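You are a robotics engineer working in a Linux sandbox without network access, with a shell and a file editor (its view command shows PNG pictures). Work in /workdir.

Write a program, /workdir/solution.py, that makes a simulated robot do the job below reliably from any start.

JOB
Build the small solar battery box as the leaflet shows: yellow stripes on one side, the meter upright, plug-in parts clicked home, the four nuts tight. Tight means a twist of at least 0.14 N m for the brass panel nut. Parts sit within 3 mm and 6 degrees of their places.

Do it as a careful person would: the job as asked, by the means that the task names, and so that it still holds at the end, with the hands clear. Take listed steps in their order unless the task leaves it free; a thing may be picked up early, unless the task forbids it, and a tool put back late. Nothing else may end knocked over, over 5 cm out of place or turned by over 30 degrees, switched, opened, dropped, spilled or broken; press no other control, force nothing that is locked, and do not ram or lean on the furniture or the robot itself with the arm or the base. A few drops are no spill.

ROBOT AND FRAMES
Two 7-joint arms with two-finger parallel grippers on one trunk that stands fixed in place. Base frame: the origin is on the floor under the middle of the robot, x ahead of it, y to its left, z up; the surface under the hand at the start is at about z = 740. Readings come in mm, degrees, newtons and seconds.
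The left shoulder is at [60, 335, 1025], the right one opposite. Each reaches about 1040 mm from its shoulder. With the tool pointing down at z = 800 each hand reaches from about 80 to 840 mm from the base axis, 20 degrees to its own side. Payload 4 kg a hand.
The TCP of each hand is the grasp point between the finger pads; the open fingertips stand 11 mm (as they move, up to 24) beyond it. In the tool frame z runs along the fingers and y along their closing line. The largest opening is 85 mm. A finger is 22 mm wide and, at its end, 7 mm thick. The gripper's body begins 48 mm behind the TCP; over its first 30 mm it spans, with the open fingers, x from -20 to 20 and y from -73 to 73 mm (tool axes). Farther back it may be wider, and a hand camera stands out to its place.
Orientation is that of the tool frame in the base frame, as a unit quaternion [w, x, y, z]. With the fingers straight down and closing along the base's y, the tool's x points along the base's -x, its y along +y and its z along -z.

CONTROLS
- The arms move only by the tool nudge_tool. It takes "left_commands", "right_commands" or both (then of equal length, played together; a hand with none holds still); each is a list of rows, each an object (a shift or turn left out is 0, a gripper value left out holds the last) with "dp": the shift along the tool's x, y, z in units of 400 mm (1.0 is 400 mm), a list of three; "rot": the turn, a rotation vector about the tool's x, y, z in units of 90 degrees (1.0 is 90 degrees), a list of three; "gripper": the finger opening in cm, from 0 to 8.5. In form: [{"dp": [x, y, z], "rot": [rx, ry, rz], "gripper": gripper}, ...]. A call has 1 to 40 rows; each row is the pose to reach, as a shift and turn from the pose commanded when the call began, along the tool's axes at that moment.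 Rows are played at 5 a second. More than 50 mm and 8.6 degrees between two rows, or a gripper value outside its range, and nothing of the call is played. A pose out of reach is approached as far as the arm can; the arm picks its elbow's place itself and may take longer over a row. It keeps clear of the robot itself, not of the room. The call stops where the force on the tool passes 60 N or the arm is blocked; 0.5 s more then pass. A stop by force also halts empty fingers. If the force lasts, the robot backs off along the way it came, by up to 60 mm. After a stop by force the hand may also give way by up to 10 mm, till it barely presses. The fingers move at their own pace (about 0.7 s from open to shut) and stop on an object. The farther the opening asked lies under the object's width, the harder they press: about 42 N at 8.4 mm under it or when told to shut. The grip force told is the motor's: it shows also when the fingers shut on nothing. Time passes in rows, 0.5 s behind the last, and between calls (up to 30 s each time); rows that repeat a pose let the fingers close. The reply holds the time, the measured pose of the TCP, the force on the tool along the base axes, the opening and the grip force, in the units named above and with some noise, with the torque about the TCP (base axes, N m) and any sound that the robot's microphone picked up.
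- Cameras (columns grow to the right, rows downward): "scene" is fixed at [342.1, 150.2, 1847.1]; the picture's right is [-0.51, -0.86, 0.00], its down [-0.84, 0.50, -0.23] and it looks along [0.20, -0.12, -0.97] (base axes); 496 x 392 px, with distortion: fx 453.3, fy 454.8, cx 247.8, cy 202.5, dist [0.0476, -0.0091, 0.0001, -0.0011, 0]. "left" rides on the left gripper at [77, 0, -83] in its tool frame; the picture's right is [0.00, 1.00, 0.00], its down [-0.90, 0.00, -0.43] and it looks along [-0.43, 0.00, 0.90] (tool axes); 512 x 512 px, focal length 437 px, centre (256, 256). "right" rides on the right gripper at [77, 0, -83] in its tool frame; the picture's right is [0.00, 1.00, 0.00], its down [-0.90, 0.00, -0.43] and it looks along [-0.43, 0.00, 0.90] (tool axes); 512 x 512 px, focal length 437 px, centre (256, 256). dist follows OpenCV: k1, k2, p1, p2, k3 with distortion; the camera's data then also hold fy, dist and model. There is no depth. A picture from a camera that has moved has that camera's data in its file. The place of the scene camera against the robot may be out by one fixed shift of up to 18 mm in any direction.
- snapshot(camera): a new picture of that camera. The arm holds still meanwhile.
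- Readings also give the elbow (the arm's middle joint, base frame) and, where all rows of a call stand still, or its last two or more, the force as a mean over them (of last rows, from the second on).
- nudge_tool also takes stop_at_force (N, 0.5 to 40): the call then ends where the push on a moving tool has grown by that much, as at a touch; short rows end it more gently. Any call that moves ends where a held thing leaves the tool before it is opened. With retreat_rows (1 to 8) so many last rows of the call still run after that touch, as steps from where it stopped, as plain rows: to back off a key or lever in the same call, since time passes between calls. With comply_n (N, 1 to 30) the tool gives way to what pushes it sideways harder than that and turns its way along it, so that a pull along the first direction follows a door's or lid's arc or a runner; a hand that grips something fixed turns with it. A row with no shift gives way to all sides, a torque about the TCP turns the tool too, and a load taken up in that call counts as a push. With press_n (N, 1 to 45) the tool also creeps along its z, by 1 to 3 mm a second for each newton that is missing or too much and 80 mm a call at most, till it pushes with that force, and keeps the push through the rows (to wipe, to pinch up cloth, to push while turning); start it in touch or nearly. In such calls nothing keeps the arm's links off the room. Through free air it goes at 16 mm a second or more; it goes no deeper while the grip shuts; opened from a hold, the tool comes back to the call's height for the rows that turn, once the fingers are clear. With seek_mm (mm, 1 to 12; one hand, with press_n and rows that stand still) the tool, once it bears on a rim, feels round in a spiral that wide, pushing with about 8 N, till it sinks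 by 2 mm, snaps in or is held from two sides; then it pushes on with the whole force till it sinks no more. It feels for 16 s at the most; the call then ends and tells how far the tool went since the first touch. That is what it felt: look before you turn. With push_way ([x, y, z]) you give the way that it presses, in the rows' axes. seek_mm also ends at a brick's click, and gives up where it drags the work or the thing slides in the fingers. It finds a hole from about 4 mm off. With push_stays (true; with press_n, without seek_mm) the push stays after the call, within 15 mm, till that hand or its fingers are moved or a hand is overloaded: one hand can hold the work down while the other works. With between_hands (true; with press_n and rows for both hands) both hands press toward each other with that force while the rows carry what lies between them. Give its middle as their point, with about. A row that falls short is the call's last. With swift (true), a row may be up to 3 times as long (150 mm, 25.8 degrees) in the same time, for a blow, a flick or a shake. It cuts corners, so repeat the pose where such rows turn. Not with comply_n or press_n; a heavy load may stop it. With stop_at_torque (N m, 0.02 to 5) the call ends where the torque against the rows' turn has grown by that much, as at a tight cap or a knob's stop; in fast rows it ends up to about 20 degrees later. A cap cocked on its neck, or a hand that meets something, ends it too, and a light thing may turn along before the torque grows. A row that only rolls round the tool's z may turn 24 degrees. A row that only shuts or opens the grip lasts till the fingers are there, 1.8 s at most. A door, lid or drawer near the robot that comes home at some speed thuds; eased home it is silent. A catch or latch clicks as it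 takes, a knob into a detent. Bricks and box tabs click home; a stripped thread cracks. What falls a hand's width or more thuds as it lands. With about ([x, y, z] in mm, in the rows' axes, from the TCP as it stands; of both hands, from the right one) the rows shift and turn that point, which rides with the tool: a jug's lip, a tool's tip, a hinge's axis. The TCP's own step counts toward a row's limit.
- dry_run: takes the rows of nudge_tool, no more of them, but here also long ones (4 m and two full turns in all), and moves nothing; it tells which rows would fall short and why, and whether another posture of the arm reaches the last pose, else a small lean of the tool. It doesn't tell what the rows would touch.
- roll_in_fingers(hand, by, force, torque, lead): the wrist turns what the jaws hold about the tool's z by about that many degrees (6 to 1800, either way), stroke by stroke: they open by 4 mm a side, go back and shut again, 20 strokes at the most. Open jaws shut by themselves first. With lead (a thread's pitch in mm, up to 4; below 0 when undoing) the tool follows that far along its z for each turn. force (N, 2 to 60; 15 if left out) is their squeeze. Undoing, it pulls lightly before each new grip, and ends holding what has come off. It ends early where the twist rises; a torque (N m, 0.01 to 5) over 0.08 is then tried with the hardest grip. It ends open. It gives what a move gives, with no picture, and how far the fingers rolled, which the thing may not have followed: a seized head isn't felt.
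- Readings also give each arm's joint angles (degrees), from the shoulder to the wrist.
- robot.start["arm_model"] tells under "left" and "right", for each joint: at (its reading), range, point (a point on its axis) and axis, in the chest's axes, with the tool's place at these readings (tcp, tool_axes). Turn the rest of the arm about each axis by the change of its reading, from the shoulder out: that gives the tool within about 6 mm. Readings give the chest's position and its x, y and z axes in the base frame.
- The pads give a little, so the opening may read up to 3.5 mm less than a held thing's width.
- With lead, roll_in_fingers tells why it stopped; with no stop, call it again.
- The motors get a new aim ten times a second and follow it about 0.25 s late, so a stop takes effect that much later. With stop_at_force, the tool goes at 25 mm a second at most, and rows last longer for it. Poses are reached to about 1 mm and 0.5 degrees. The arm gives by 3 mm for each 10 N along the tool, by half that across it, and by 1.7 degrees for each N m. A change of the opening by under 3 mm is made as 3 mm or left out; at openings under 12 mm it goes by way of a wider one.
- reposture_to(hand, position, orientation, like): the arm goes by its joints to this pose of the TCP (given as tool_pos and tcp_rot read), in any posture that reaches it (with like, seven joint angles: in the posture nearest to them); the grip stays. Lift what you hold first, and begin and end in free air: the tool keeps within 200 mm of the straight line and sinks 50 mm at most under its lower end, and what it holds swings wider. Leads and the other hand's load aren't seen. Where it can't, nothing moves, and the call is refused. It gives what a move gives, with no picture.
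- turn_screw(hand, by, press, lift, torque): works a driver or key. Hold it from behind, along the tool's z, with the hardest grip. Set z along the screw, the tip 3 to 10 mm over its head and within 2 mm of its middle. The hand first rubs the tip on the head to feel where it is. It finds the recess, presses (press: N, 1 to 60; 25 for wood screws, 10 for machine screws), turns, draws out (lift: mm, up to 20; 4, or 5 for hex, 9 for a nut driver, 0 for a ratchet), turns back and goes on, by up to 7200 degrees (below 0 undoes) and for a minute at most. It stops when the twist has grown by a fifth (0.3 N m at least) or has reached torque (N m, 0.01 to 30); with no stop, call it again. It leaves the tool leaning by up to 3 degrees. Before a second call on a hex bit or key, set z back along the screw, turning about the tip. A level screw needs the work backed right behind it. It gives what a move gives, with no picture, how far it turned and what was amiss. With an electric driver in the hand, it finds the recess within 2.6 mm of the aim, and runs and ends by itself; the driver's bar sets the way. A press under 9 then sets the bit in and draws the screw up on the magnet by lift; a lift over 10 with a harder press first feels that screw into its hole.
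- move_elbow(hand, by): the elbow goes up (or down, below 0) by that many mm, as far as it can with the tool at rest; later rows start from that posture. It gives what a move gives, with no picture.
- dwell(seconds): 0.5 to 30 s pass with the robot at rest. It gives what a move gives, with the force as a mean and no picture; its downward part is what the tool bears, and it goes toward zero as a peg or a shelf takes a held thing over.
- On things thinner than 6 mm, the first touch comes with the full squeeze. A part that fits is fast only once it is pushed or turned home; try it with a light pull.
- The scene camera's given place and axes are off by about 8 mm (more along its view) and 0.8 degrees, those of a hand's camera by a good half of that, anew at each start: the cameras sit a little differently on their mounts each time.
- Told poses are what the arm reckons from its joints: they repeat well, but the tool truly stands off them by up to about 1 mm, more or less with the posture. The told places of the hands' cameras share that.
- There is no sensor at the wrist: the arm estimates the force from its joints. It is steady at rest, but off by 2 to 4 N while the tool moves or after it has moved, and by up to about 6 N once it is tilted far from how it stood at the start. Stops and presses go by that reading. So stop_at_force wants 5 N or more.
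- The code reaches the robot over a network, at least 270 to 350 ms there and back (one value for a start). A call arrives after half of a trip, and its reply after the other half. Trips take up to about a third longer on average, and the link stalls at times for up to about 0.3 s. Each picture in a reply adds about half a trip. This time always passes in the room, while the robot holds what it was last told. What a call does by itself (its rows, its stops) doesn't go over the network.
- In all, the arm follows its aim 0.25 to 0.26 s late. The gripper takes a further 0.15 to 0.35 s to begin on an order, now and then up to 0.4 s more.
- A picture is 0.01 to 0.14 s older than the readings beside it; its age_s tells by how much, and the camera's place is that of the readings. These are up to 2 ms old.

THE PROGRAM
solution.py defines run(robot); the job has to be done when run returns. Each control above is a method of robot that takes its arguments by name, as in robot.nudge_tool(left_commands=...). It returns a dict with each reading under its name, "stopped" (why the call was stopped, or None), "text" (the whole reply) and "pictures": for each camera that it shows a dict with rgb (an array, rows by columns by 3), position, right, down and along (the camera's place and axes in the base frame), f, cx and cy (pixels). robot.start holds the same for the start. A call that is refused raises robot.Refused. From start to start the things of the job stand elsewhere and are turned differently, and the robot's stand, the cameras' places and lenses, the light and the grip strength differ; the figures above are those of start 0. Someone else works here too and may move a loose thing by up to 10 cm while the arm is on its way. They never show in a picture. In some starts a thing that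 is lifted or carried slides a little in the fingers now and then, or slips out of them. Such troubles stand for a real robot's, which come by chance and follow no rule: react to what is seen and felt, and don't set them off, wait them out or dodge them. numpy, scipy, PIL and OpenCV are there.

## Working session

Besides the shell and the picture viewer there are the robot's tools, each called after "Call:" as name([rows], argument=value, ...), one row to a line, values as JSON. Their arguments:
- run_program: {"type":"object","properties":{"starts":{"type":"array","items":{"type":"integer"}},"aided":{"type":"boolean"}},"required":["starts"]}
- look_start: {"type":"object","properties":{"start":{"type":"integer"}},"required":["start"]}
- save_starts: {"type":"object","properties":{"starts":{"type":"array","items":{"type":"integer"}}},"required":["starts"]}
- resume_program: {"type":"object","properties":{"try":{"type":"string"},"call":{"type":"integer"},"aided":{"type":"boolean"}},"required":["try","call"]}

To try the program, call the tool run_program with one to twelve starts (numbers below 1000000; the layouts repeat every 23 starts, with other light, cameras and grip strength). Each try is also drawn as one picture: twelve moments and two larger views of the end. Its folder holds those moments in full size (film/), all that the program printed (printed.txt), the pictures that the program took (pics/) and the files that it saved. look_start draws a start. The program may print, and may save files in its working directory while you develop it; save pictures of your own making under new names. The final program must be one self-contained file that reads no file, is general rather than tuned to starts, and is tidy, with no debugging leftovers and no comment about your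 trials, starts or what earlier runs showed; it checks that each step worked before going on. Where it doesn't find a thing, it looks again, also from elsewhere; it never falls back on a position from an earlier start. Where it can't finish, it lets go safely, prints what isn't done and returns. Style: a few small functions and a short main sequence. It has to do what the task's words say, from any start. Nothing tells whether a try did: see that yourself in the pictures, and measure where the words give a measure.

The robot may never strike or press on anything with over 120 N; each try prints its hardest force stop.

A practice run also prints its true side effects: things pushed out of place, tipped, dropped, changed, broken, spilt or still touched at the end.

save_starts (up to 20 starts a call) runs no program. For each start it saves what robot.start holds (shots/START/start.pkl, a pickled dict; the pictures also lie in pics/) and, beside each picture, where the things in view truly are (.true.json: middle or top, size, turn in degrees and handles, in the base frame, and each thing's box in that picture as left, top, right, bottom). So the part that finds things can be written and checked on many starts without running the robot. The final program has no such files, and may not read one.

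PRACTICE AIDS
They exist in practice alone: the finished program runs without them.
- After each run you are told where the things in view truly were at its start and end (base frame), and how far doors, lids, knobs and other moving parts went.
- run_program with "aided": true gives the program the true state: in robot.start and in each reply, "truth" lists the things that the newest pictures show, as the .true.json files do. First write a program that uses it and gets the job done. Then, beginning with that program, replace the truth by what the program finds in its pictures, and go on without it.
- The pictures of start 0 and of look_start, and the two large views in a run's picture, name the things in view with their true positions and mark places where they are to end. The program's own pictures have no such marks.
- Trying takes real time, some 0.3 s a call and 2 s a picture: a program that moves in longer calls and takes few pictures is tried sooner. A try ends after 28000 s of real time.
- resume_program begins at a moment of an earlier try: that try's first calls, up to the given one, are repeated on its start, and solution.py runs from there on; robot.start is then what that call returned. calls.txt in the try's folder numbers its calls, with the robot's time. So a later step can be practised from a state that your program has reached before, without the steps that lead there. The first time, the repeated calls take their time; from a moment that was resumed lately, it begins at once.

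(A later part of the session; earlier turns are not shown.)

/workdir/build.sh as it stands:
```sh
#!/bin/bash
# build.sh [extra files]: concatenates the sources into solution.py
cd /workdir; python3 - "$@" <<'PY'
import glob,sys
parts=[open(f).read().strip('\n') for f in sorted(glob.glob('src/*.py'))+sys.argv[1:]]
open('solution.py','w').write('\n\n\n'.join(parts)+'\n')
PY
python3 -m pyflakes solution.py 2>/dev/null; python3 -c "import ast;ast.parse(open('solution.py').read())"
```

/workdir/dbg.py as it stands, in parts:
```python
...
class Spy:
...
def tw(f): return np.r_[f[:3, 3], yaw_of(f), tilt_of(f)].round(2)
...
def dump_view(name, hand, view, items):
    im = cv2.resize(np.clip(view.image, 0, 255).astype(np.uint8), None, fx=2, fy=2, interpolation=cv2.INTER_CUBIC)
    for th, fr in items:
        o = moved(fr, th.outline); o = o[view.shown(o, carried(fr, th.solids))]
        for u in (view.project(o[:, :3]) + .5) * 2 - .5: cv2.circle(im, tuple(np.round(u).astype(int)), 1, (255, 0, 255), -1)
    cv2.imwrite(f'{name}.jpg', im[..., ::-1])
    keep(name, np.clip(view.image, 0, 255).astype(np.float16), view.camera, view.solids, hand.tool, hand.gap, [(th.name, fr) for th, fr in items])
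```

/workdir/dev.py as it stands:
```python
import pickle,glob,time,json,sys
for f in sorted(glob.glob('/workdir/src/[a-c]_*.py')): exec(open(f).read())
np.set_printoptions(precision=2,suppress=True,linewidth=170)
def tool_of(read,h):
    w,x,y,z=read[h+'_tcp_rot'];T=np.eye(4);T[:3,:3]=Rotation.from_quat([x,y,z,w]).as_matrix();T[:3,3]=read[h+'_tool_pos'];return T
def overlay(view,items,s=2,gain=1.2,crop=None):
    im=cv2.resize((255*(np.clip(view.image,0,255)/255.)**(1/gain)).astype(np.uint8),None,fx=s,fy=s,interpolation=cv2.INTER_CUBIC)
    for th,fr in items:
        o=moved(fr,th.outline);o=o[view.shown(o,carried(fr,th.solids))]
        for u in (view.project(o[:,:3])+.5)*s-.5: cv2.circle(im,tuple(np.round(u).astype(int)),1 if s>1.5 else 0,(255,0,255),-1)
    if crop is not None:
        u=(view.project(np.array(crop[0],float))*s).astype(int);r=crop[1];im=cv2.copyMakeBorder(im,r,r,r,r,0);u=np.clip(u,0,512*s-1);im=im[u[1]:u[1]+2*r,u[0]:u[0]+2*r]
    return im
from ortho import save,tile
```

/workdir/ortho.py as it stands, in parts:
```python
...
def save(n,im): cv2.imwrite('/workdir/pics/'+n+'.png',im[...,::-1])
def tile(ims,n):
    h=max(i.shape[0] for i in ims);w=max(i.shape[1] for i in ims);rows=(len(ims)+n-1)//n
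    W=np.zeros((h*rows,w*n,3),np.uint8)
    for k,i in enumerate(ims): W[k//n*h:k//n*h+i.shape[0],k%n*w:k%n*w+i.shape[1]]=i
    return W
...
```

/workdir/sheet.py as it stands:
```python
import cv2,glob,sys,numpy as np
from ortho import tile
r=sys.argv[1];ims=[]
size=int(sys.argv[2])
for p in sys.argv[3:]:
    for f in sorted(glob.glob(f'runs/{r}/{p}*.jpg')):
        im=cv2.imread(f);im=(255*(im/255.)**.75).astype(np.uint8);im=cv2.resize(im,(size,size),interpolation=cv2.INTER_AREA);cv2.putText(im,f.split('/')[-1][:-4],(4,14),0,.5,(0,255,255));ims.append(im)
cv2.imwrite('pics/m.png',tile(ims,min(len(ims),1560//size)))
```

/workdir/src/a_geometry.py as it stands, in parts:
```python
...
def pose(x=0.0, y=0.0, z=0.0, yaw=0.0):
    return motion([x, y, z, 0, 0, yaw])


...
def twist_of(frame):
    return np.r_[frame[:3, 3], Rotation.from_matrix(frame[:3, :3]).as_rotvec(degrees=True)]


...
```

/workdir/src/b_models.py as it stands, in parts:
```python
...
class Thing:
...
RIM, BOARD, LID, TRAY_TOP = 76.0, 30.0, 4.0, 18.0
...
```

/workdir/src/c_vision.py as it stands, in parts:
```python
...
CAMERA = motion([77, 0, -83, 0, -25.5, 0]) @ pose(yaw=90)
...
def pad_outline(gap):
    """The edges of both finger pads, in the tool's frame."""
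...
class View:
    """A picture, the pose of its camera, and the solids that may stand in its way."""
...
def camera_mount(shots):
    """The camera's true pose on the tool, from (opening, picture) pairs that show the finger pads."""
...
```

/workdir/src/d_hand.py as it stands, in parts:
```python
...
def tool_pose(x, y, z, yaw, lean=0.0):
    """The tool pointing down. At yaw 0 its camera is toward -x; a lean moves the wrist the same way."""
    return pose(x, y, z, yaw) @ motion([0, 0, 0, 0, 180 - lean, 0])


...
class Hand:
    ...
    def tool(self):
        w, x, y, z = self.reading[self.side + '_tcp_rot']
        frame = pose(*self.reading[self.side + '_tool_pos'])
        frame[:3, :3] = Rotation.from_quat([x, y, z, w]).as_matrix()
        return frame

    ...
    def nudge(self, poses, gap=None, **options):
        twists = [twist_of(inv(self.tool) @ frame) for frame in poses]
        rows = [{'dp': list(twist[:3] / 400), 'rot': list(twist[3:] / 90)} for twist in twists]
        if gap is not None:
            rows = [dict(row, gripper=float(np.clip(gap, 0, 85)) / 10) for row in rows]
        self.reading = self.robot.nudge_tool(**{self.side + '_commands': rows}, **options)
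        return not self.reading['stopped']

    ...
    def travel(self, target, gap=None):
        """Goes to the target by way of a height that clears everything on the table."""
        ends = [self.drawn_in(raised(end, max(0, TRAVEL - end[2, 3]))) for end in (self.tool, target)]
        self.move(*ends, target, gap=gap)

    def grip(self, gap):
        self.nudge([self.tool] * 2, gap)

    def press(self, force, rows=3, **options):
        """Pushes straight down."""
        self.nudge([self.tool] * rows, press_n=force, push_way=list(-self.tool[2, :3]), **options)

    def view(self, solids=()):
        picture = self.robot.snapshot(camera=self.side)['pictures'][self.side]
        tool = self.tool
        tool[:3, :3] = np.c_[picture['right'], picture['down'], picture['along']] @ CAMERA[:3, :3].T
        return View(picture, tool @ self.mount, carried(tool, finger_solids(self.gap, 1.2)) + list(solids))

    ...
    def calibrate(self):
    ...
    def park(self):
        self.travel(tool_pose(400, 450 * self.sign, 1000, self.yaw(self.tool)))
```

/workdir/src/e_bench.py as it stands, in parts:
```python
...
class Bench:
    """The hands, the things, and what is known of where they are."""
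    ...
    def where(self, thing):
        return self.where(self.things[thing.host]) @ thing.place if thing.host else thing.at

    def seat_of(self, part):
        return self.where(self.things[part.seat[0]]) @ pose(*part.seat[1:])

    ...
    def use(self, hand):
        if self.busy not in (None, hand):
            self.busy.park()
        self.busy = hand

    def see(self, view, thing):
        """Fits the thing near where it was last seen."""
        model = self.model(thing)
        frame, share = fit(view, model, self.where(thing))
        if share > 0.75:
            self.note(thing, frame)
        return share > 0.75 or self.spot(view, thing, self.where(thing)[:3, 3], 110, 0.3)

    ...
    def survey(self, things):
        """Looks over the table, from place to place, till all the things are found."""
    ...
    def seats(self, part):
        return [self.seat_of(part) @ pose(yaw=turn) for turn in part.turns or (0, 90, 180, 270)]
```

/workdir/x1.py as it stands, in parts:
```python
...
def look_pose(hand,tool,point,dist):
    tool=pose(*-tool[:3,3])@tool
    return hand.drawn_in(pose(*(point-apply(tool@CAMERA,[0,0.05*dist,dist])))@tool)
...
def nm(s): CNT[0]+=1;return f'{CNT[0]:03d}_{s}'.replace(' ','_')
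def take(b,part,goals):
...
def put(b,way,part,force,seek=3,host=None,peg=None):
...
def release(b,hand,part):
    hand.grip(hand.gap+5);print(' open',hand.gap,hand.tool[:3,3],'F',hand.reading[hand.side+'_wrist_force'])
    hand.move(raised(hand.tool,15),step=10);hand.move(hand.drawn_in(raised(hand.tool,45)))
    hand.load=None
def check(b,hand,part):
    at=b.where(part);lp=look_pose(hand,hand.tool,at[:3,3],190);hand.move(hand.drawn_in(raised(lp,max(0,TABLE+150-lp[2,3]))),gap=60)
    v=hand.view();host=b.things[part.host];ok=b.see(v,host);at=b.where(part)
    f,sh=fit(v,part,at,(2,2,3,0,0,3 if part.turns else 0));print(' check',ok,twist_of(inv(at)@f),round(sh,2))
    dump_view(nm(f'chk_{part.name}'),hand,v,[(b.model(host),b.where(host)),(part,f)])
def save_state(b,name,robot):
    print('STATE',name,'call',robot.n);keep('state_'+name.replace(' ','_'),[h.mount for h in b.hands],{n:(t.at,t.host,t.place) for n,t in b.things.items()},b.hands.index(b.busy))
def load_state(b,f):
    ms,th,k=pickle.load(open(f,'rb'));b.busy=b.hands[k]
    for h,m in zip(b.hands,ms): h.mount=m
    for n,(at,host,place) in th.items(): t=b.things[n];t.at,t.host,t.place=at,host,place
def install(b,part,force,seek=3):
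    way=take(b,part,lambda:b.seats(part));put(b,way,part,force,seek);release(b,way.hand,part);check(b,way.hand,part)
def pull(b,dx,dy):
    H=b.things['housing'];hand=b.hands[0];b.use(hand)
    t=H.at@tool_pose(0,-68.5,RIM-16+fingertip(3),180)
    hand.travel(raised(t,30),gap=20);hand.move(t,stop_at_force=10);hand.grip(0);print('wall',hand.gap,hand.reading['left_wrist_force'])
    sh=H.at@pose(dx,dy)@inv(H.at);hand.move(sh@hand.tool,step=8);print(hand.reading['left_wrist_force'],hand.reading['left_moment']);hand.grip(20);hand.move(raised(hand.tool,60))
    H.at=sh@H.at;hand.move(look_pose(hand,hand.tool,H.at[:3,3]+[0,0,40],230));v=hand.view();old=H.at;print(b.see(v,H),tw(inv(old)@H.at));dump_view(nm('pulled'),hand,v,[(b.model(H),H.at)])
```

View /workdir/pics/m.png

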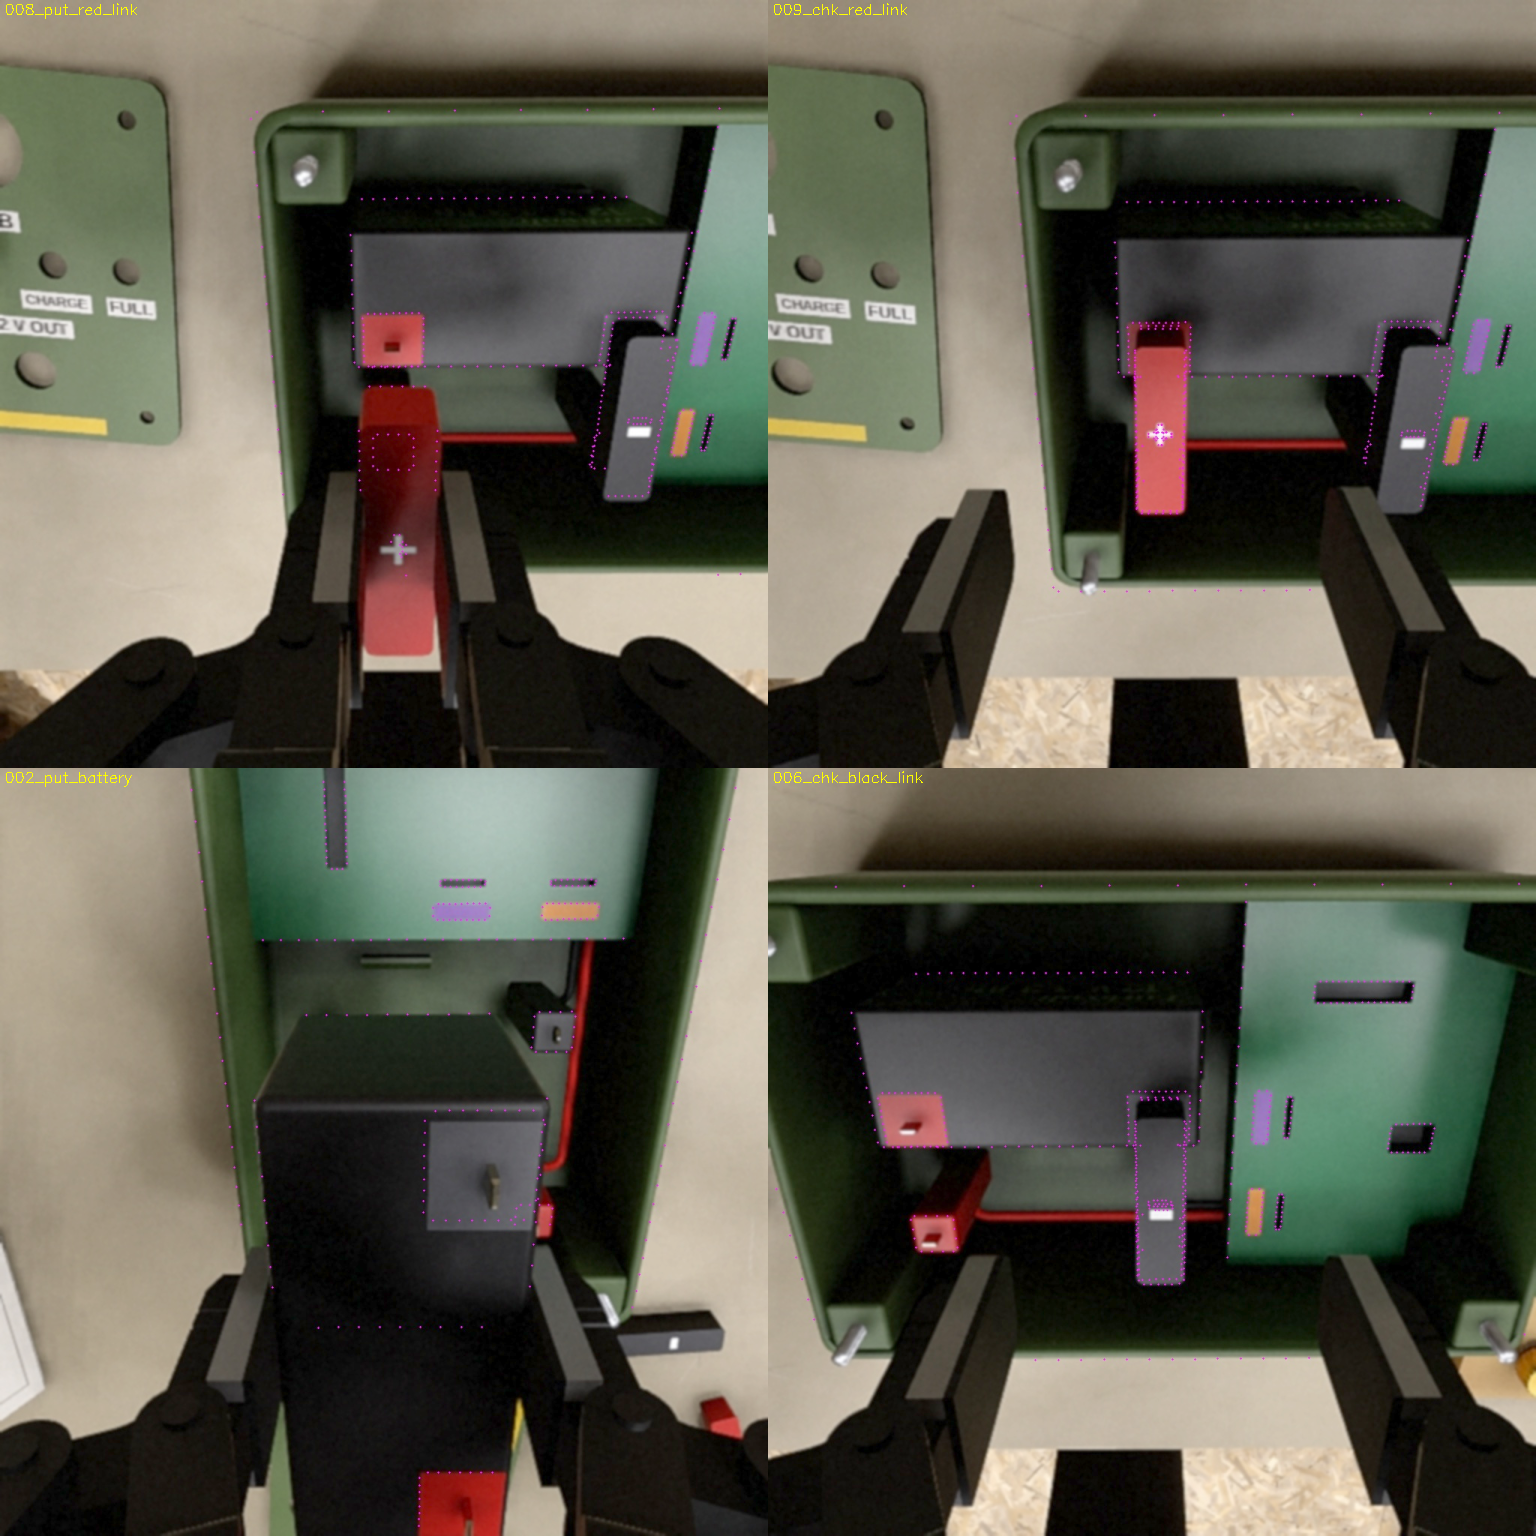

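```bash
cd /workdir && sed -i 's/share > 0.75/share > 0.58/g' src/e_bench.py
cat > x2.py <<'EOF'
def run(robot):
    robot=Spy(robot);robot.n=80;b=Bench(robot);T=b.things
    load_state(b,'/workdir/runs/012_start0/state_red_link.pkl')
    pull(b,-10,-82);save_state(b,'pulled',robot)
    p=T['relay'];way=take(b,p,lambda:[b.where(T['tray'])@pose(60,85,TRAY_TOP+8,0)]);put(b,way,p,0,0,'tray',0);release(b,way.hand,p);check(b,way.hand,p)
    for n in ('relay','controller','orange fuse','purple fuse'):
        install(b,T[n],25);save_state(b,n,robot)
EOF
./build.sh dbg.py x1.py x2.py
```

```text
(no output)
```

Call:
resume_program(try="012_start0", call=80)

```text
start 0: the program ran to its end; ended at 361 s after 104 calls; force stops 0; side effects: none; picture: runs/013_start0/film.png
truly, at the start (base frame, mm): green project housing middle [663.0, 86.0, 785.0], turned -78.0 degrees; small lead battery middle [473.0, 389.0, 769.0], turned -78.0 degrees; green top panel middle [625.0, 352.0, 757.0], turned -84.0 degrees; red terminal link middle [449.0, 296.0, 747.0], turned -148.0 degrees; black terminal link middle [512.0, 230.0, 747.0], turned 106.0 degrees; plug-in charge controller middle [686.0, -96.0, 768.0], turned -81.0 degrees; cut-off relay middle [776.0, -265.0, 766.0], turned -81.0 degrees; purple blade fuse middle [646.0, -204.0, 764.0], turned -81.0 degrees; orange blade fuse middle [628.0, -85.0, 764.0], turned -81.0 degrees; brass panel nut middle [574.0, -93.0, 765.0], turned -81.0 degrees; brass panel nut middle [584.0, -153.0, 765.0], turned -81.0 degrees; brass panel nut middle [593.0, -212.0, 765.0], turned -81.0 degrees; brass panel nut middle [602.0, -271.0, 765.0], turned -81.0 degrees; round volt meter middle [746.0, -72.0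, 757.0], turned -81.0 degrees; teal usb insert middle [757.0, -141.0, 757.0], turned -81.0 degrees; red rocker insert middle [767.0, -207.0, 759.0], turned -81.0 degrees
truly, at the end (base frame, mm): green project housing middle [583.0, 80.0, 785.0], turned -78.0 degrees; small lead battery middle [591.0, 123.0, 774.0], turned -78.0 degrees; green top panel middle [625.0, 352.0, 757.0], turned -84.0 degrees; red terminal link middle [552.0, 151.0, 805.0], turned -78.0 degrees; black terminal link middle [512.0, 230.0, 747.0], turned 106.0 degrees; plug-in charge controller middle [631.0, 29.0, 781.0], turned -78.0 degrees; cut-off relay middle [587.0, -4.0, 778.0], turned -78.0 degrees; purple blade fuse middle [586.0, 39.0, 776.0], turned -78.0 degrees; orange blade fuse middle [550.0, 32.0, 776.0], turned -78.0 degrees; brass panel nut middle [574.0, -93.0, 765.0], turned -81.0 degrees; brass panel nut middle [602.0, -271.0, 765.0], turned -81.0 degrees; teal usb insert middle [757.0, -141.0, 757.0], turned -81.0 degrees; red rocker insert middle [767.0, -207.0, 759.0], turned -81.0 degrees; yellow jack insert middle [711.0, -228.0, 758.0], turned -81.0 degrees; black jack insert middle [719.0, -282.0, 758.0], turned -81.0 degrees; green pilot lens middle [655.0, -263.0, 759.0], turned -81.0 degrees
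5   0.13  2.36 -0.09 -0.07 -0.01] F [-0.3, -2.0, 6.2]
  #140 t281.9 nudge_tool r {'press_n': 25} pos[631.1, 28.1, 807.4] F[-6.1, -7.1, 24.8] M[-0.1, 0.64, 0.06] gap23.9 
 seated [ 0.4   0.41  2.06 -0.02 -0.16 -0.18]
 open 28.8 [631.7  28.4 807. ] F [1.3, -0.2, -1.2]
 check True [ 2.35 -0.35 -4.    0.    0.   -0.02] 0.89
STATE controller call 145
TAKE orange fuse right yaw -171.0 lean 0.0 w 6
 fit [ 0.15 -0.03  0.    0.64  0.  ] 0.9
 err [-0.53 -0.78  1.47 -0.36  0.2  -0.06] gap 5.9 F [2.6, -0.1, -0.2]
 inhand [ 0. -0.  0. -0.  0.  0.] 0.0 gap 5.9
 host [-0.09  0.43  0.51  0.01  0.  ] 0.65 [583.59  79.76 740.99 -78.18   0.  ]
 above [-0.12  0.59  0.51  0.02 -0.23  0.12] F [0.0, -0.3, 0.0]
  #158 t310.7 nudge_tool r {'stop_at_force': 7} pos[550.4, 31.8, 805.8] F[-0.8, -1.2, 1.6] M[0.24, -0.11, 0.37] gap5.9 stopped in row 4 (right hand): the force on the tool changed by as much as was asked
 down [ 0.14  0.63  4.19 -0.11  0.01  0.35] F [-0.8, -1.2, 1.6]
  #159 t313.2 nudge_tool r {'press_n': 25} pos[549.7, 32.1, 799.1] F[-8.1, -7.2, 24.8] M[-0.26, 0.28, 0.28] gap5.9 heard: snap
 seated [-0.28  0.19 -2.51  0.23 -0.02  0.24]
 open 10.8 [549.9  31.7 798.4] F [0.8, 0.5, -1.2]
 check True [ 0.08  0.54  0.37  0.    0.   -0.23] 0.93
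STATE orange fuse call 164
TAKE purple fuse right yaw -171.0 lean 0.0 w 6
 fit [0.06 0.05 0.   0.06 0.  ] 1.0
 err [-0.63 -0.28  0.97  0.23  0.02 -0.17] gap 5.9 F [1.3, 1.8, 2.4]
 inhand [ 0.  0.  0.  0. -0.  0.] 0.0 gap 5.9
 host [-0.59 -0.12  2.99  0.24  0.  ] 0.57 [583.41  79.84 742.85 -77.94   0.  ]
 above [ 0.11  0.64  0.    0.02 -0.23 -0.  ] F [-0.7, 1.6, 0.6]
  #177 t343.9 nudge_tool r {'stop_at_force': 7} pos[586.5, 39.1, 806.5] F[-0.5, 1.5, 2.3] M[-0.08, 0.02, 0.32] gap5.9 stopped in row 4 (right hand): the force on the tool changed by as much as was asked
 down [-0.19  0.7   6.    0.25  0.2   0.  ] F [-0.5, 1.5, 2.3]
  #178 t350.9 nudge_tool r {'press_n': 25, 'seek_mm': 3} pos[586.0, 39.3, 800.6] F[0.7, -1.6, 4.0] M[0.21, 0.17, 0.32] gap5.9 the right tool went since the first touch: [-0.3, 0.4, -5.8] | heard: snap | stopped in row 3 (right hand): it sank and bears again, or is held from two sides
 sought [-0.25  0.23  0.1   0.2  -0.25  0.  ]
  #179 t353.4 nudge_tool r {'press_n': 25} pos[586.2, 39.5, 800.3] F[-6.5, -7.1, 25.1] M[0.03, 0.41, 0.32] gap5.9 
 seated [-0.4   0.53 -0.2   0.32 -0.26  0.  ]
 open 10.8 [586.3  39.7 799.6] F [0.8, 0.0, 0.0]
 check True [ 0.11  0.41  0.11  0.    0.   -0.64] 0.8
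STATE purple fuse call 184
```

```bash
cd /workdir && cut -c1-230 runs/013_start0/printed.txt | head -42; python3 sheet.py 013_start0 512 '*chk_relay' '*put_con' '*chk_con' '*put_pur' '*chk_pur' 
```

```text
wall 4.0 [0.9, -0.9, 0.6]
[5.9, 1.1, -0.7] [0.41, 0.41, -0.16]
True [-0.44  2.38 -0.46 -0.01  0.  ]
STATE pulled call 88
TAKE relay right yaw -171.0 lean 3.0 w 24
 fit [ 0.23 -0.04  0.   -0.26  0.  ] 0.91
 err [ 0.01  0.05  1.16 -0.    0.22 -0.25] gap 23.9 F [1.3, 0.0, 0.6]
 inhand [-0.   -0.77 -0.08 -0.38  0.07  0.06] 0.61 gap 23.9
 host [0.58 0.91 0.14 0.   0.  ] 0.8 [ 589.59 -183.19  740.8   -81.27    0.  ]
 above [-0.68  1.05  0.84  0.36 -0.21  0.06] F [0.2, 0.8, 1.8]
 down [-0.44  0.21 -0.08 -0.04 -0.34  0.06] F [-0.9, -1.2, 2.5]
 open 28.8 [ 681.  -228.6  797.2] F [2.8, -1.5, 1.2]
 check True [-0.05  0.11 -1.69  0.    0.   -0.58] 0.93
TAKE relay right yaw -81.0 lean 0.0 w 24
 fit [-0.44  1.04  0.    0.2   0.  ] 0.91
 err [-0.06 -0.42  0.53  0.17 -0.15  0.1 ] gap 23.9 F [-0.4, -0.1, -0.4]
 inhand [ 1.45 -0.   -0.08 -0.04 -0.26 -0.02] 0.61 gap 23.9
 host [-0.35 -0.24  0.06 -0.28  0.  ] 0.67 [583.01  80.2  740.03 -78.27   0.  ]
 above [ 0.33 -1.04 -0.02  0.22  0.27 -0.19] F [0.5, -0.3, 0.1]
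  #120 t249.7 nudge_tool r {'stop_at_force': 7} pos[586.0, -3.3, 808.3] F[-0.4, -4.1, 0.0] M[0.49, -0.08, 0.28] gap23.9 stopped in row 4 (right hand): the force on the tool changed by as much as was asked
 down [-0.54 -0.07  5.92 -0.02 -0.16 -0.13] F [-0.4, -4.1, 0.0]
  #121 t252.3 nudge_tool r {'press_n': 25} pos[586.1, -3.1, 801.8] F[-8.4, -5.9, 25.0] M[0.03, 0.16, 0.26] gap23.9 heard: snap
 seated [-0.76  0.12 -0.58  0.07 -0.09 -0.13]
 open 28.8 [586.6  -2.6 801.6] F [-0.9, 2.1, 1.3]
 check True [-0.12  0.02 -0.68  0.    0.    0.55] 0.95
STATE relay call 126
TAKE controller right yaw -81.0 lean 0.0 w 24
 fit [ 0.29 -0.11  0.   -0.04  0.  ] 0.84
 err [-0.55 -0.48  0.1  -0.07 -0.09  0.3 ] gap 23.9 F [0.6, 0.4, 1.0]
 inhand [-0.97 -0.24 -0.73 -0.18  3.75  0.22] 1.0 gap 23.9
 host [-0.27  0.05 -0.36 -0.01  0.  ] 0.72 [583.13  79.69 739.98 -78.22   0.  ]
 above [ 0.86 -0.25  0.14 -0.13 -0.34 -0.07] F [0.5, -1.0, 0.7]
 down [ 0.5   0.13  2.36 -0.09 -0.07 -0.01] F [-0.3, -2.0, 6.2]
  #140 t281.9 nudge_tool r {'press_n': 25} pos[631.1, 28.1, 807.4] F[-6.1, -7.1, 24.8] M[-0.1, 0.64, 0.06] gap23.9 
 seated [ 0.4   0.41  2.06 -0.02 -0.16 -0.18]
 open 28.8 [631.7  28.4 807. ] F [1.3, -0.2, -1.2]
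 check True [ 2.35 -0.35 -4.    0.    0.   -0.02] 0.89
STATE controller call 145
TAKE orange fuse right yaw -171.0 lean 0.0 w 6
 fit [ 0.15 -0.03  0.    0.64  0.  ] 0.9
 err [-0.53 -0.78  1.47 -0.36  0.2  -0.06] gap 5.9 F [2.6, -0.1, -0.2]
 inhand [ 0. -0.  0. -0.  0.  0.] 0.0 gap 5.9
```

View /workdir/pics/m.png

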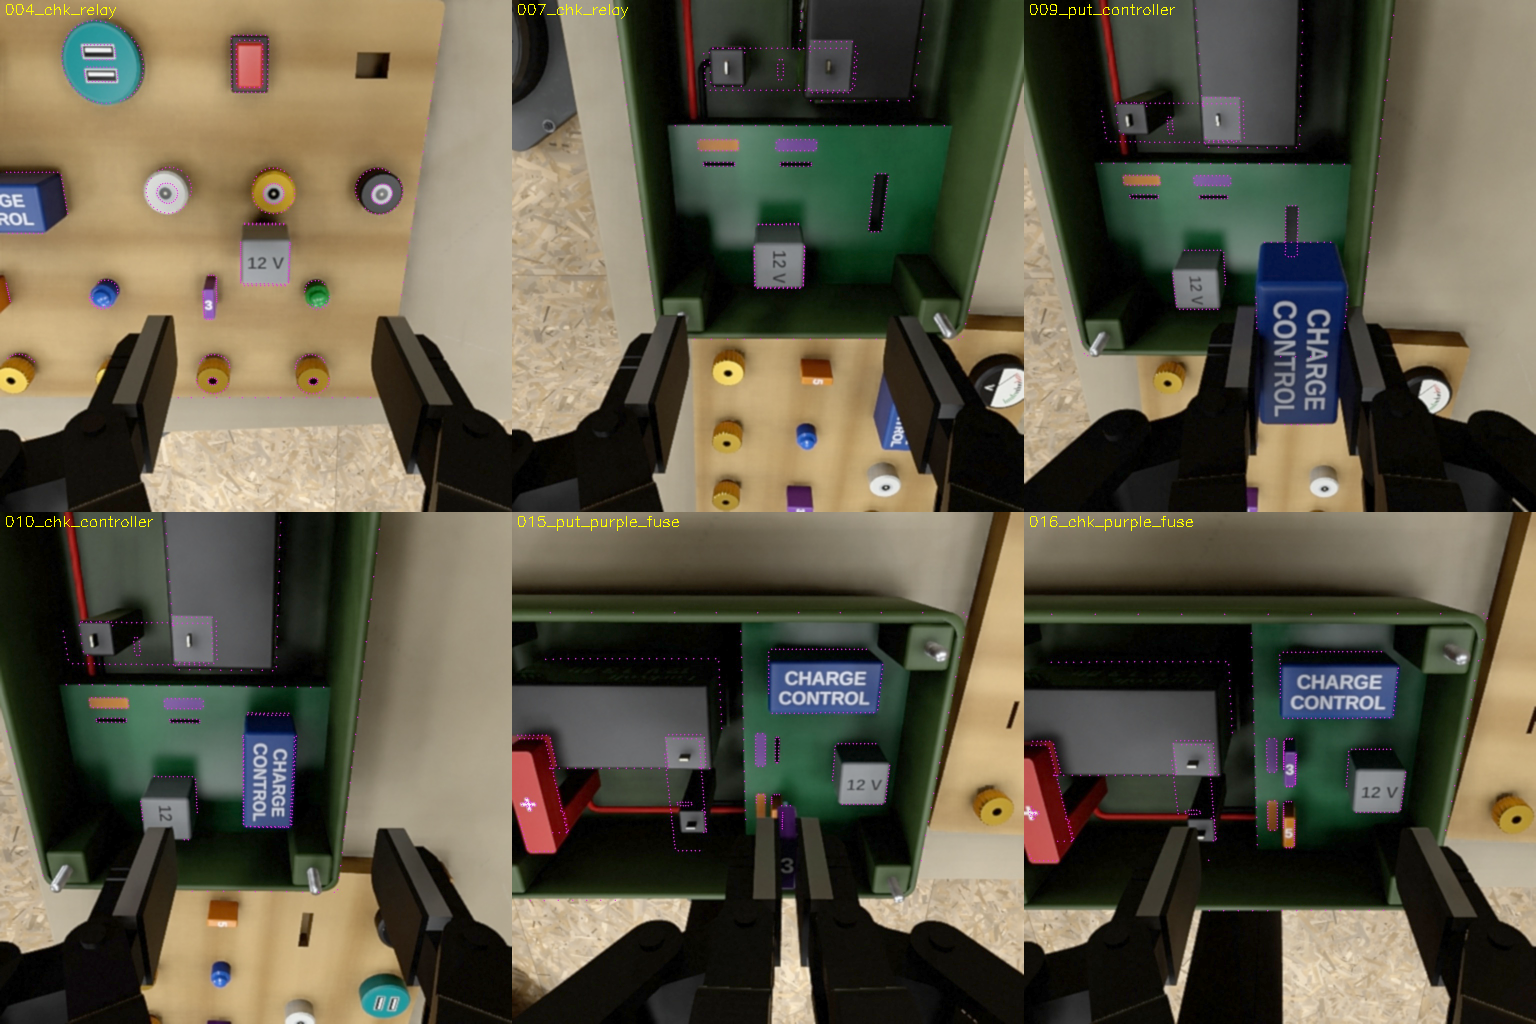

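```bash
cd /workdir && ls runs/013_start0 | head -5; ls runs/013_start0/film runs/013_start0/pics | head -40; diff <(sed -n 40,62p runs/012_start0/calls.txt) <(sed -n 40,62p runs/013_start0/calls.txt) | head -50
```

```text
001_pulled.jpg
001_pulled.pkl
002_take_relay.jpg
002_take_relay.pkl
003_put_relay.jpg
runs/013_start0/film:
00_74s.png
01_90s.png
02_107s.png
03_122s.png
04_148s.png
05_165s.png
06_194s.png
07_216s.png
08_255s.png
09_284s.png
10_335s.png
11_361s.png

runs/013_start0/pics:
102_left.json
102_left.png
112_left.json
112_left.png
116_right.json
116_right.png
125_right.json
125_right.png
133_right.json
133_right.png
136_right.json
136_right.png
145_right.json
145_right.png
155_right.json
155_right.png
157_right.json
157_right.png
166_right.json
166_right.png
176_right.json
176_right.png
178_right.json
178_right.png
187_right.json
1,23c1,23
< 40 108.7 s nudge_tool
< 41 110.3 s nudge_tool
< 42 110.7 s snapshot
< 43 115.2 s nudge_tool
< 44 115.6 s snapshot
< 45 116.9 s nudge_tool
< 46 118.0 s nudge_tool
< 47 119.6 s nudge_tool
< 48 121.4 s nudge_tool
< 49 123.0 s nudge_tool
< 50 124.8 s nudge_tool
< 51 127.3 s nudge_tool
< 52 127.7 s snapshot
< 53 129.6 s nudge_tool
< 54 130.9 s nudge_tool
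< 55 132.7 s nudge_tool
< 56 135.2 s nudge_tool
< 57 137.3 s nudge_tool
< 58 138.6 s nudge_tool
< 59 139.9 s nudge_tool
< 60 141.6 s nudge_tool
< 61 142.0 s snapshot
< 62 147.4 s nudge_tool
---
> 40 108.8 s nudge_tool
> 41 110.4 s nudge_tool
> 42 110.8 s snapshot
> 43 115.3 s nudge_tool
> 44 115.7 s snapshot
> 45 117.2 s nudge_tool
> 46 118.2 s nudge_tool
> 47 119.8 s nudge_tool
> 48 121.7 s nudge_tool
> 49 123.2 s nudge_tool
> 50 125.0 s nudge_tool
> 51 127.5 s nudge_tool
> 52 127.9 s snapshot
> 53 129.8 s nudge_tool
> 54 131.1 s nudge_tool
> 55 132.9 s nudge_tool
> 56 135.4 s nudge_tool
> 57 138.2 s nudge_tool
> 58 139.4 s nudge_tool
> 59 140.8 s nudge_tool
> 60 142.3 s nudge_tool
> 61 142.7 s snapshot
> 62 148.1 s nudge_tool
```

```bash
cd /workdir && python3 - <<'EOF'
import cv2,glob,numpy as np
from ortho import tile
fs=sorted(glob.glob('runs/013_start0/film/*'))
cv2.imwrite('pics/m.png',tile([cv2.resize(cv2.imread(f)[150:392,60:300],(480,484)) for f in (fs[2],fs[4],fs[7])],3))
EOF
```

```text
(no output)
```

View /workdir/pics/m.png

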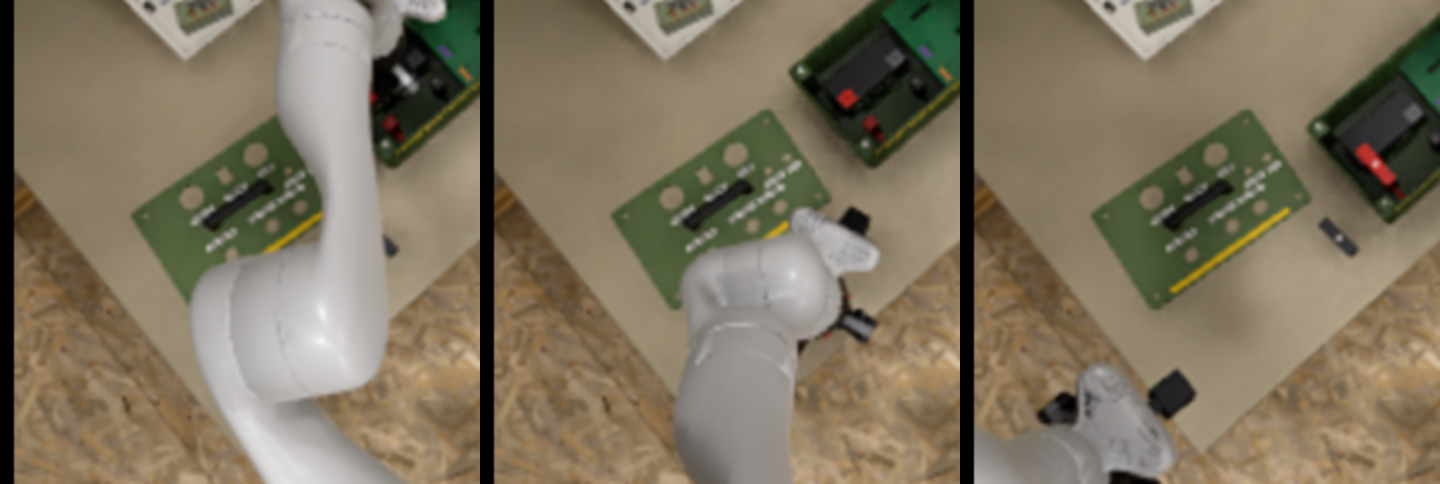

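```bash
cd /workdir
cat > x2.py <<'EOF'
def run(robot):
    robot=Spy(robot);b=Bench(robot);T=b.things
    for h in b.hands[::-1]: h.calibrate()
    b.hands[1].park()
    b.survey([t for t in b.things.values() if not t.host])
    for n in ('battery','black link','red link'):
        install(b,T[n],12 if n=='battery' else 25)
    pull(b,-10,-82)
    install(b,T['controller'],35)
    h=b.hands[0];b.use(h);H=T['housing'];h.travel(look_pose(h,H.at@tool_pose(0,0,0,180),H.at[:3,3]+[0,0,40],230));v=h.view();old=H.at;print(b.see(v,H),tw(inv(old)@H.at))
    install(b,T['panel'],12);save_state(b,'panel',robot)
    p=T['nut 1'];way=take(b,p,lambda:b.seats(p));put(b,way,p,0,0);save_state(b,'nut',robot);h=way.hand
    robot.verbose=True
    h.press(5,rows=4);print(twist_of(inv(b.seat_of(p))@h.tool@h.hold))
    for k in range(3):
        h.reading=robot.roll_in_fingers(hand=h.side,by=360,force=15,torque=0.2,lead=1.0);print(twist_of(inv(b.seat_of(p))@h.tool@h.hold))
        v=h.view();dump_view(nm('roll'),h,v,[])
    robot.verbose=False
    release(b,h,p);check(b,h,p)
EOF
./build.sh dbg.py x1.py x2.py
```

```text
(no output)
```

Call:
run_program(starts=[1])

```text
start 1: the program crashed; ended at 34 s after 21 calls; force stops 0; side effects: none; picture: runs/014_start1/film.png
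truly, at the start (base frame, mm): green project housing middle [663.0, 15.0, 785.0], turned -78.0 degrees; small lead battery middle [463.0, 331.0, 769.0], turned -90.0 degrees; green top panel middle [610.0, 262.0, 757.0], turned -83.0 degrees; red terminal link middle [496.0, 137.0, 747.0], turned -28.0 degrees; plug-in charge controller middle [691.0, -172.0, 768.0], turned -85.0 degrees; cut-off relay middle [771.0, -346.0, 766.0], turned -85.0 degrees; purple blade fuse middle [645.0, -277.0, 764.0], turned -85.0 degrees; orange blade fuse middle [634.0, -157.0, 764.0], turned -85.0 degrees; brass panel nut middle [580.0, -162.0, 765.0], turned -85.0 degrees; brass panel nut middle [586.0, -222.0, 765.0], turned -85.0 degrees; brass panel nut middle [591.0, -282.0, 765.0], turned -85.0 degrees; brass panel nut middle [597.0, -341.0, 765.0], turned -85.0 degrees; round volt meter middle [753.0, -151.0, 757.0], turned -85.0 degrees; teal usb insert middle [759.0, -221.0, 757.0], turned -85.0 degrees; red rocker insert middle [765.0, -288.0, 759.0], turned -85.0 degrees; yellow jack insert middle [708.0, -305.0, 758.0], turned -85.0 degrees
truly, at the end (base frame, mm): green project housing middle [663.0, 15.0, 785.0], turned -78.0 degrees; small lead battery middle [463.0, 331.0, 769.0], turned -90.0 degrees; green top panel middle [610.0, 262.0, 757.0], turned -83.0 degrees; red terminal link middle [496.0, 137.0, 747.0], turned -28.0 degrees; plug-in charge controller middle [691.0, -172.0, 768.0], turned -85.0 degrees; cut-off relay middle [771.0, -346.0, 766.0], turned -85.0 degrees; purple blade fuse middle [645.0, -277.0, 764.0], turned -85.0 degrees; orange blade fuse middle [634.0, -157.0, 764.0], turned -85.0 degrees; brass panel nut middle [580.0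, -162.0, 765.0], turned -85.0 degrees; brass panel nut middle [597.0, -341.0, 765.0], turned -85.0 degrees; round volt meter middle [753.0, -151.0, 757.0], turned -85.0 degrees; teal usb insert middle [759.0, -221.0, 757.0], turned -85.0 degrees; red rocker insert middle [765.0, -288.0, 759.0], turned -85.0 degrees; yellow jack insert middle [708.0, -305.0, 758.0], turned -85.0 degrees; black jack insert middle [713.0, -359.0, 758.0], turned -85.0 degrees; white jack insert middle [703.0, -251.0, 758.0], turned -85.0 degrees
Traceback (most recent call last):
  File "solution.py", line 816, in run
    for h in b.hands[::-1]: h.calibrate()
                            ~~~~~~~~~~~^^
  File "solution.py", line 584, in calibrate
    raise Failed(f'the {self.side} camera does not show the finger pads clearly')
<run_path>.Failed: the right camera does not show the finger pads clearly
```

```bash
cd /workdir && ls runs/014_start1/pics | tr '\n' ' '; cat > t6.py <<'EOF'
from dev import *
from PIL import Image
fs=sorted(glob.glob('runs/014_start1/pics/*right.png'))[-9:]
ims=[]
for k in range(3):
    shots=[(g,dict(rgb=np.array(Image.open(f).convert('RGB')),f=437.3,cx=256,cy=256)) for g,f in zip((85,45,15),fs[3*k:3*k+3])]
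    M,sh=camera_mount(shots);print(twist_of(inv(CAMERA)@M),M[:3,3]-[77,0,-83.2],sh)
    if k==0:
      for g,p in shots:
        v=View(p,M);ims.append(overlay(v,[(Thing('',0,pad_outline(g)),np.eye(4))],2,1.8)[500:,:])
save('m',tile([cv2.resize(i,None,fx=.75,fy=.75,interpolation=cv2.INTER_AREA) for i in ims],2))
EOF
python3 t6.py
```

```text
000_left.json 000_left.png 000_right.json 000_right.png 000_scene.json 000_scene.png 003_right.json 003_right.png 006_right.json 006_right.png 008_right.json 008_right.png 012_right.json 012_right.png 014_right.json 014_right.png 017_right.json 017_right.png 021_right.json 021_right.png 023_right.json 023_right.png 026_right.json 026_right.png [ 0.74 -2.42  6.62  0.18  0.46  0.17] [-0.66  0.74  7.22] 0.9254658385093167
[ 0.77 -2.31  6.81  0.22  0.45  0.18] [-0.84  0.77  7.34] 0.8975155279503105
[ 0.8  -2.24  6.74  0.26  0.42  0.16] [-0.88  0.8   7.25] 0.9130434782608695
```

View /workdir/pics/m.png

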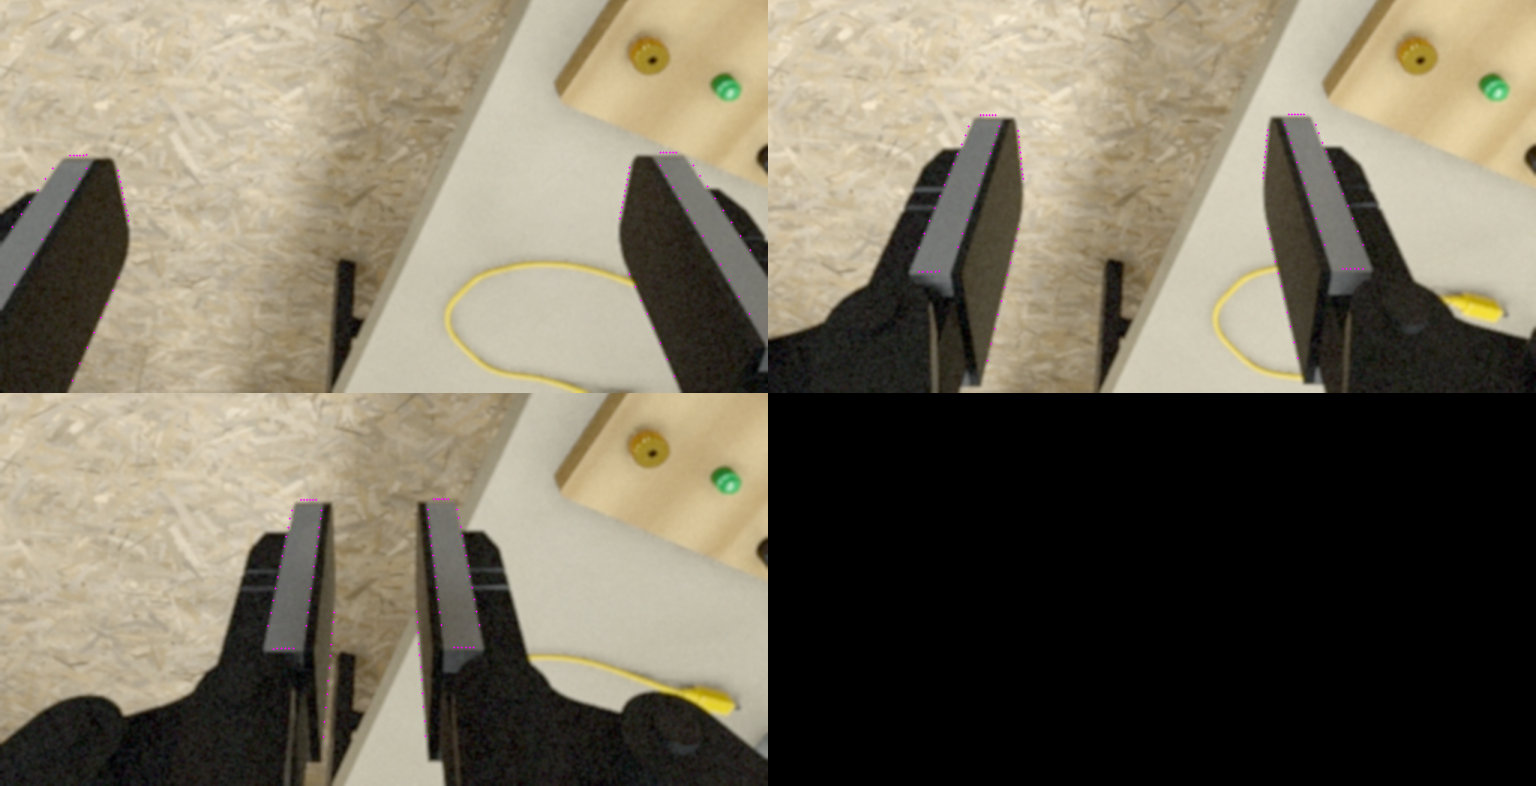

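```bash
cd /workdir && python3 - <<'EOF'
s=open('src/d_hand.py').read()
s=s.replace("self.nudge([self.tool] * 2, gap)","self.nudge([self.tool] * 4, gap)")
open('src/d_hand.py','w').write(s)
s=open('dbg.py').read()
s+='''_cm = camera_mount
def camera_mount(shots):
    M, sh = _cm(shots); print('MOUNT', [g for g, _ in shots], M[:3, 3] - [77, 0, -83.2], twist_of(inv(CAMERA) @ M)[3:], round(sh, 2)); return M, sh
'''
open('dbg.py','w').write(s)
EOF
./build.sh dbg.py x1.py x2.py
```

```text
(no output)
```

Call:
run_program(starts=[1])

```text
start 1: the program crashed; ended at 39 s after 21 calls; force stops 0; side effects: none; picture: runs/015_start1/film.png
truly, at the start (base frame, mm): green project housing middle [663.0, 15.0, 785.0], turned -78.0 degrees; small lead battery middle [463.0, 331.0, 769.0], turned -90.0 degrees; green top panel middle [610.0, 262.0, 757.0], turned -83.0 degrees; red terminal link middle [496.0, 137.0, 747.0], turned -28.0 degrees; plug-in charge controller middle [691.0, -172.0, 768.0], turned -85.0 degrees; cut-off relay middle [771.0, -346.0, 766.0], turned -85.0 degrees; purple blade fuse middle [645.0, -277.0, 764.0], turned -85.0 degrees; orange blade fuse middle [634.0, -157.0, 764.0], turned -85.0 degrees; brass panel nut middle [580.0, -162.0, 765.0], turned -85.0 degrees; brass panel nut middle [586.0, -222.0, 765.0], turned -85.0 degrees; brass panel nut middle [591.0, -282.0, 765.0], turned -85.0 degrees; brass panel nut middle [597.0, -341.0, 765.0], turned -85.0 degrees; round volt meter middle [753.0, -151.0, 757.0], turned -85.0 degrees; teal usb insert middle [759.0, -221.0, 757.0], turned -85.0 degrees; red rocker insert middle [765.0, -288.0, 759.0], turned -85.0 degrees; yellow jack insert middle [708.0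, -305.0, 758.0], turned -85.0 degrees
truly, at the end (base frame, mm): green project housing middle [663.0, 15.0, 785.0], turned -78.0 degrees; small lead battery middle [463.0, 331.0, 769.0], turned -90.0 degrees; green top panel middle [610.0, 262.0, 757.0], turned -83.0 degrees; red terminal link middle [496.0, 137.0, 747.0], turned -28.0 degrees; plug-in charge controller middle [691.0, -172.0, 768.0], turned -85.0 degrees; cut-off relay middle [771.0, -346.0, 766.0], turned -85.0 degrees; purple blade fuse middle [645.0, -277.0, 764.0], turned -85.0 degrees; orange blade fuse middle [634.0, -157.0, 764.0], turned -85.0 degrees; brass panel nut middle [580.0, -162.0, 765.0], turned -85.0 degrees; brass panel nut middle [597.0, -341.0, 765.0], turned -85.0 degrees; round volt meter middle [753.0, -151.0, 757.0], turned -85.0 degrees; teal usb insert middle [759.0, -221.0, 757.0], turned -85.0 degrees; red rocker insert middle [765.0, -288.0, 759.0], turned -85.0 degrees; yellow jack insert middle [708.0, -305.0, 758.0], turned -85.0 degrees; black jack insert middle [713.0, -359.0, 758.0], turned -85.0 degrees; white jack insert middle [703.0, -251.0, 758.0], turned -85.0 degrees
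MOUNT [85.3, 45.1, 15.1] [-0.81  1.   -8.1 ] [0.48 0.33 0.17] 0.6
MOUNT [85.3, 45.1, 15.1] [ 0.07  1.3  -7.12] [-0.3   0.14  0.06] 0.63
MOUNT [85.3, 45.1, 15.1] [ 0.25  2.16 -8.41] [-0.43 -0.31  0.07] 0.62
Traceback (most recent call last):
  File "solution.py", line 819, in run
    for h in b.hands[::-1]: h.calibrate()
                            ~~~~~~~~~~~^^
  File "solution.py", line 584, in calibrate
    raise Failed(f'the {self.side} camera does not show the finger pads clearly')
<run_path>.Failed: the right camera does not show the finger pads clearly
```

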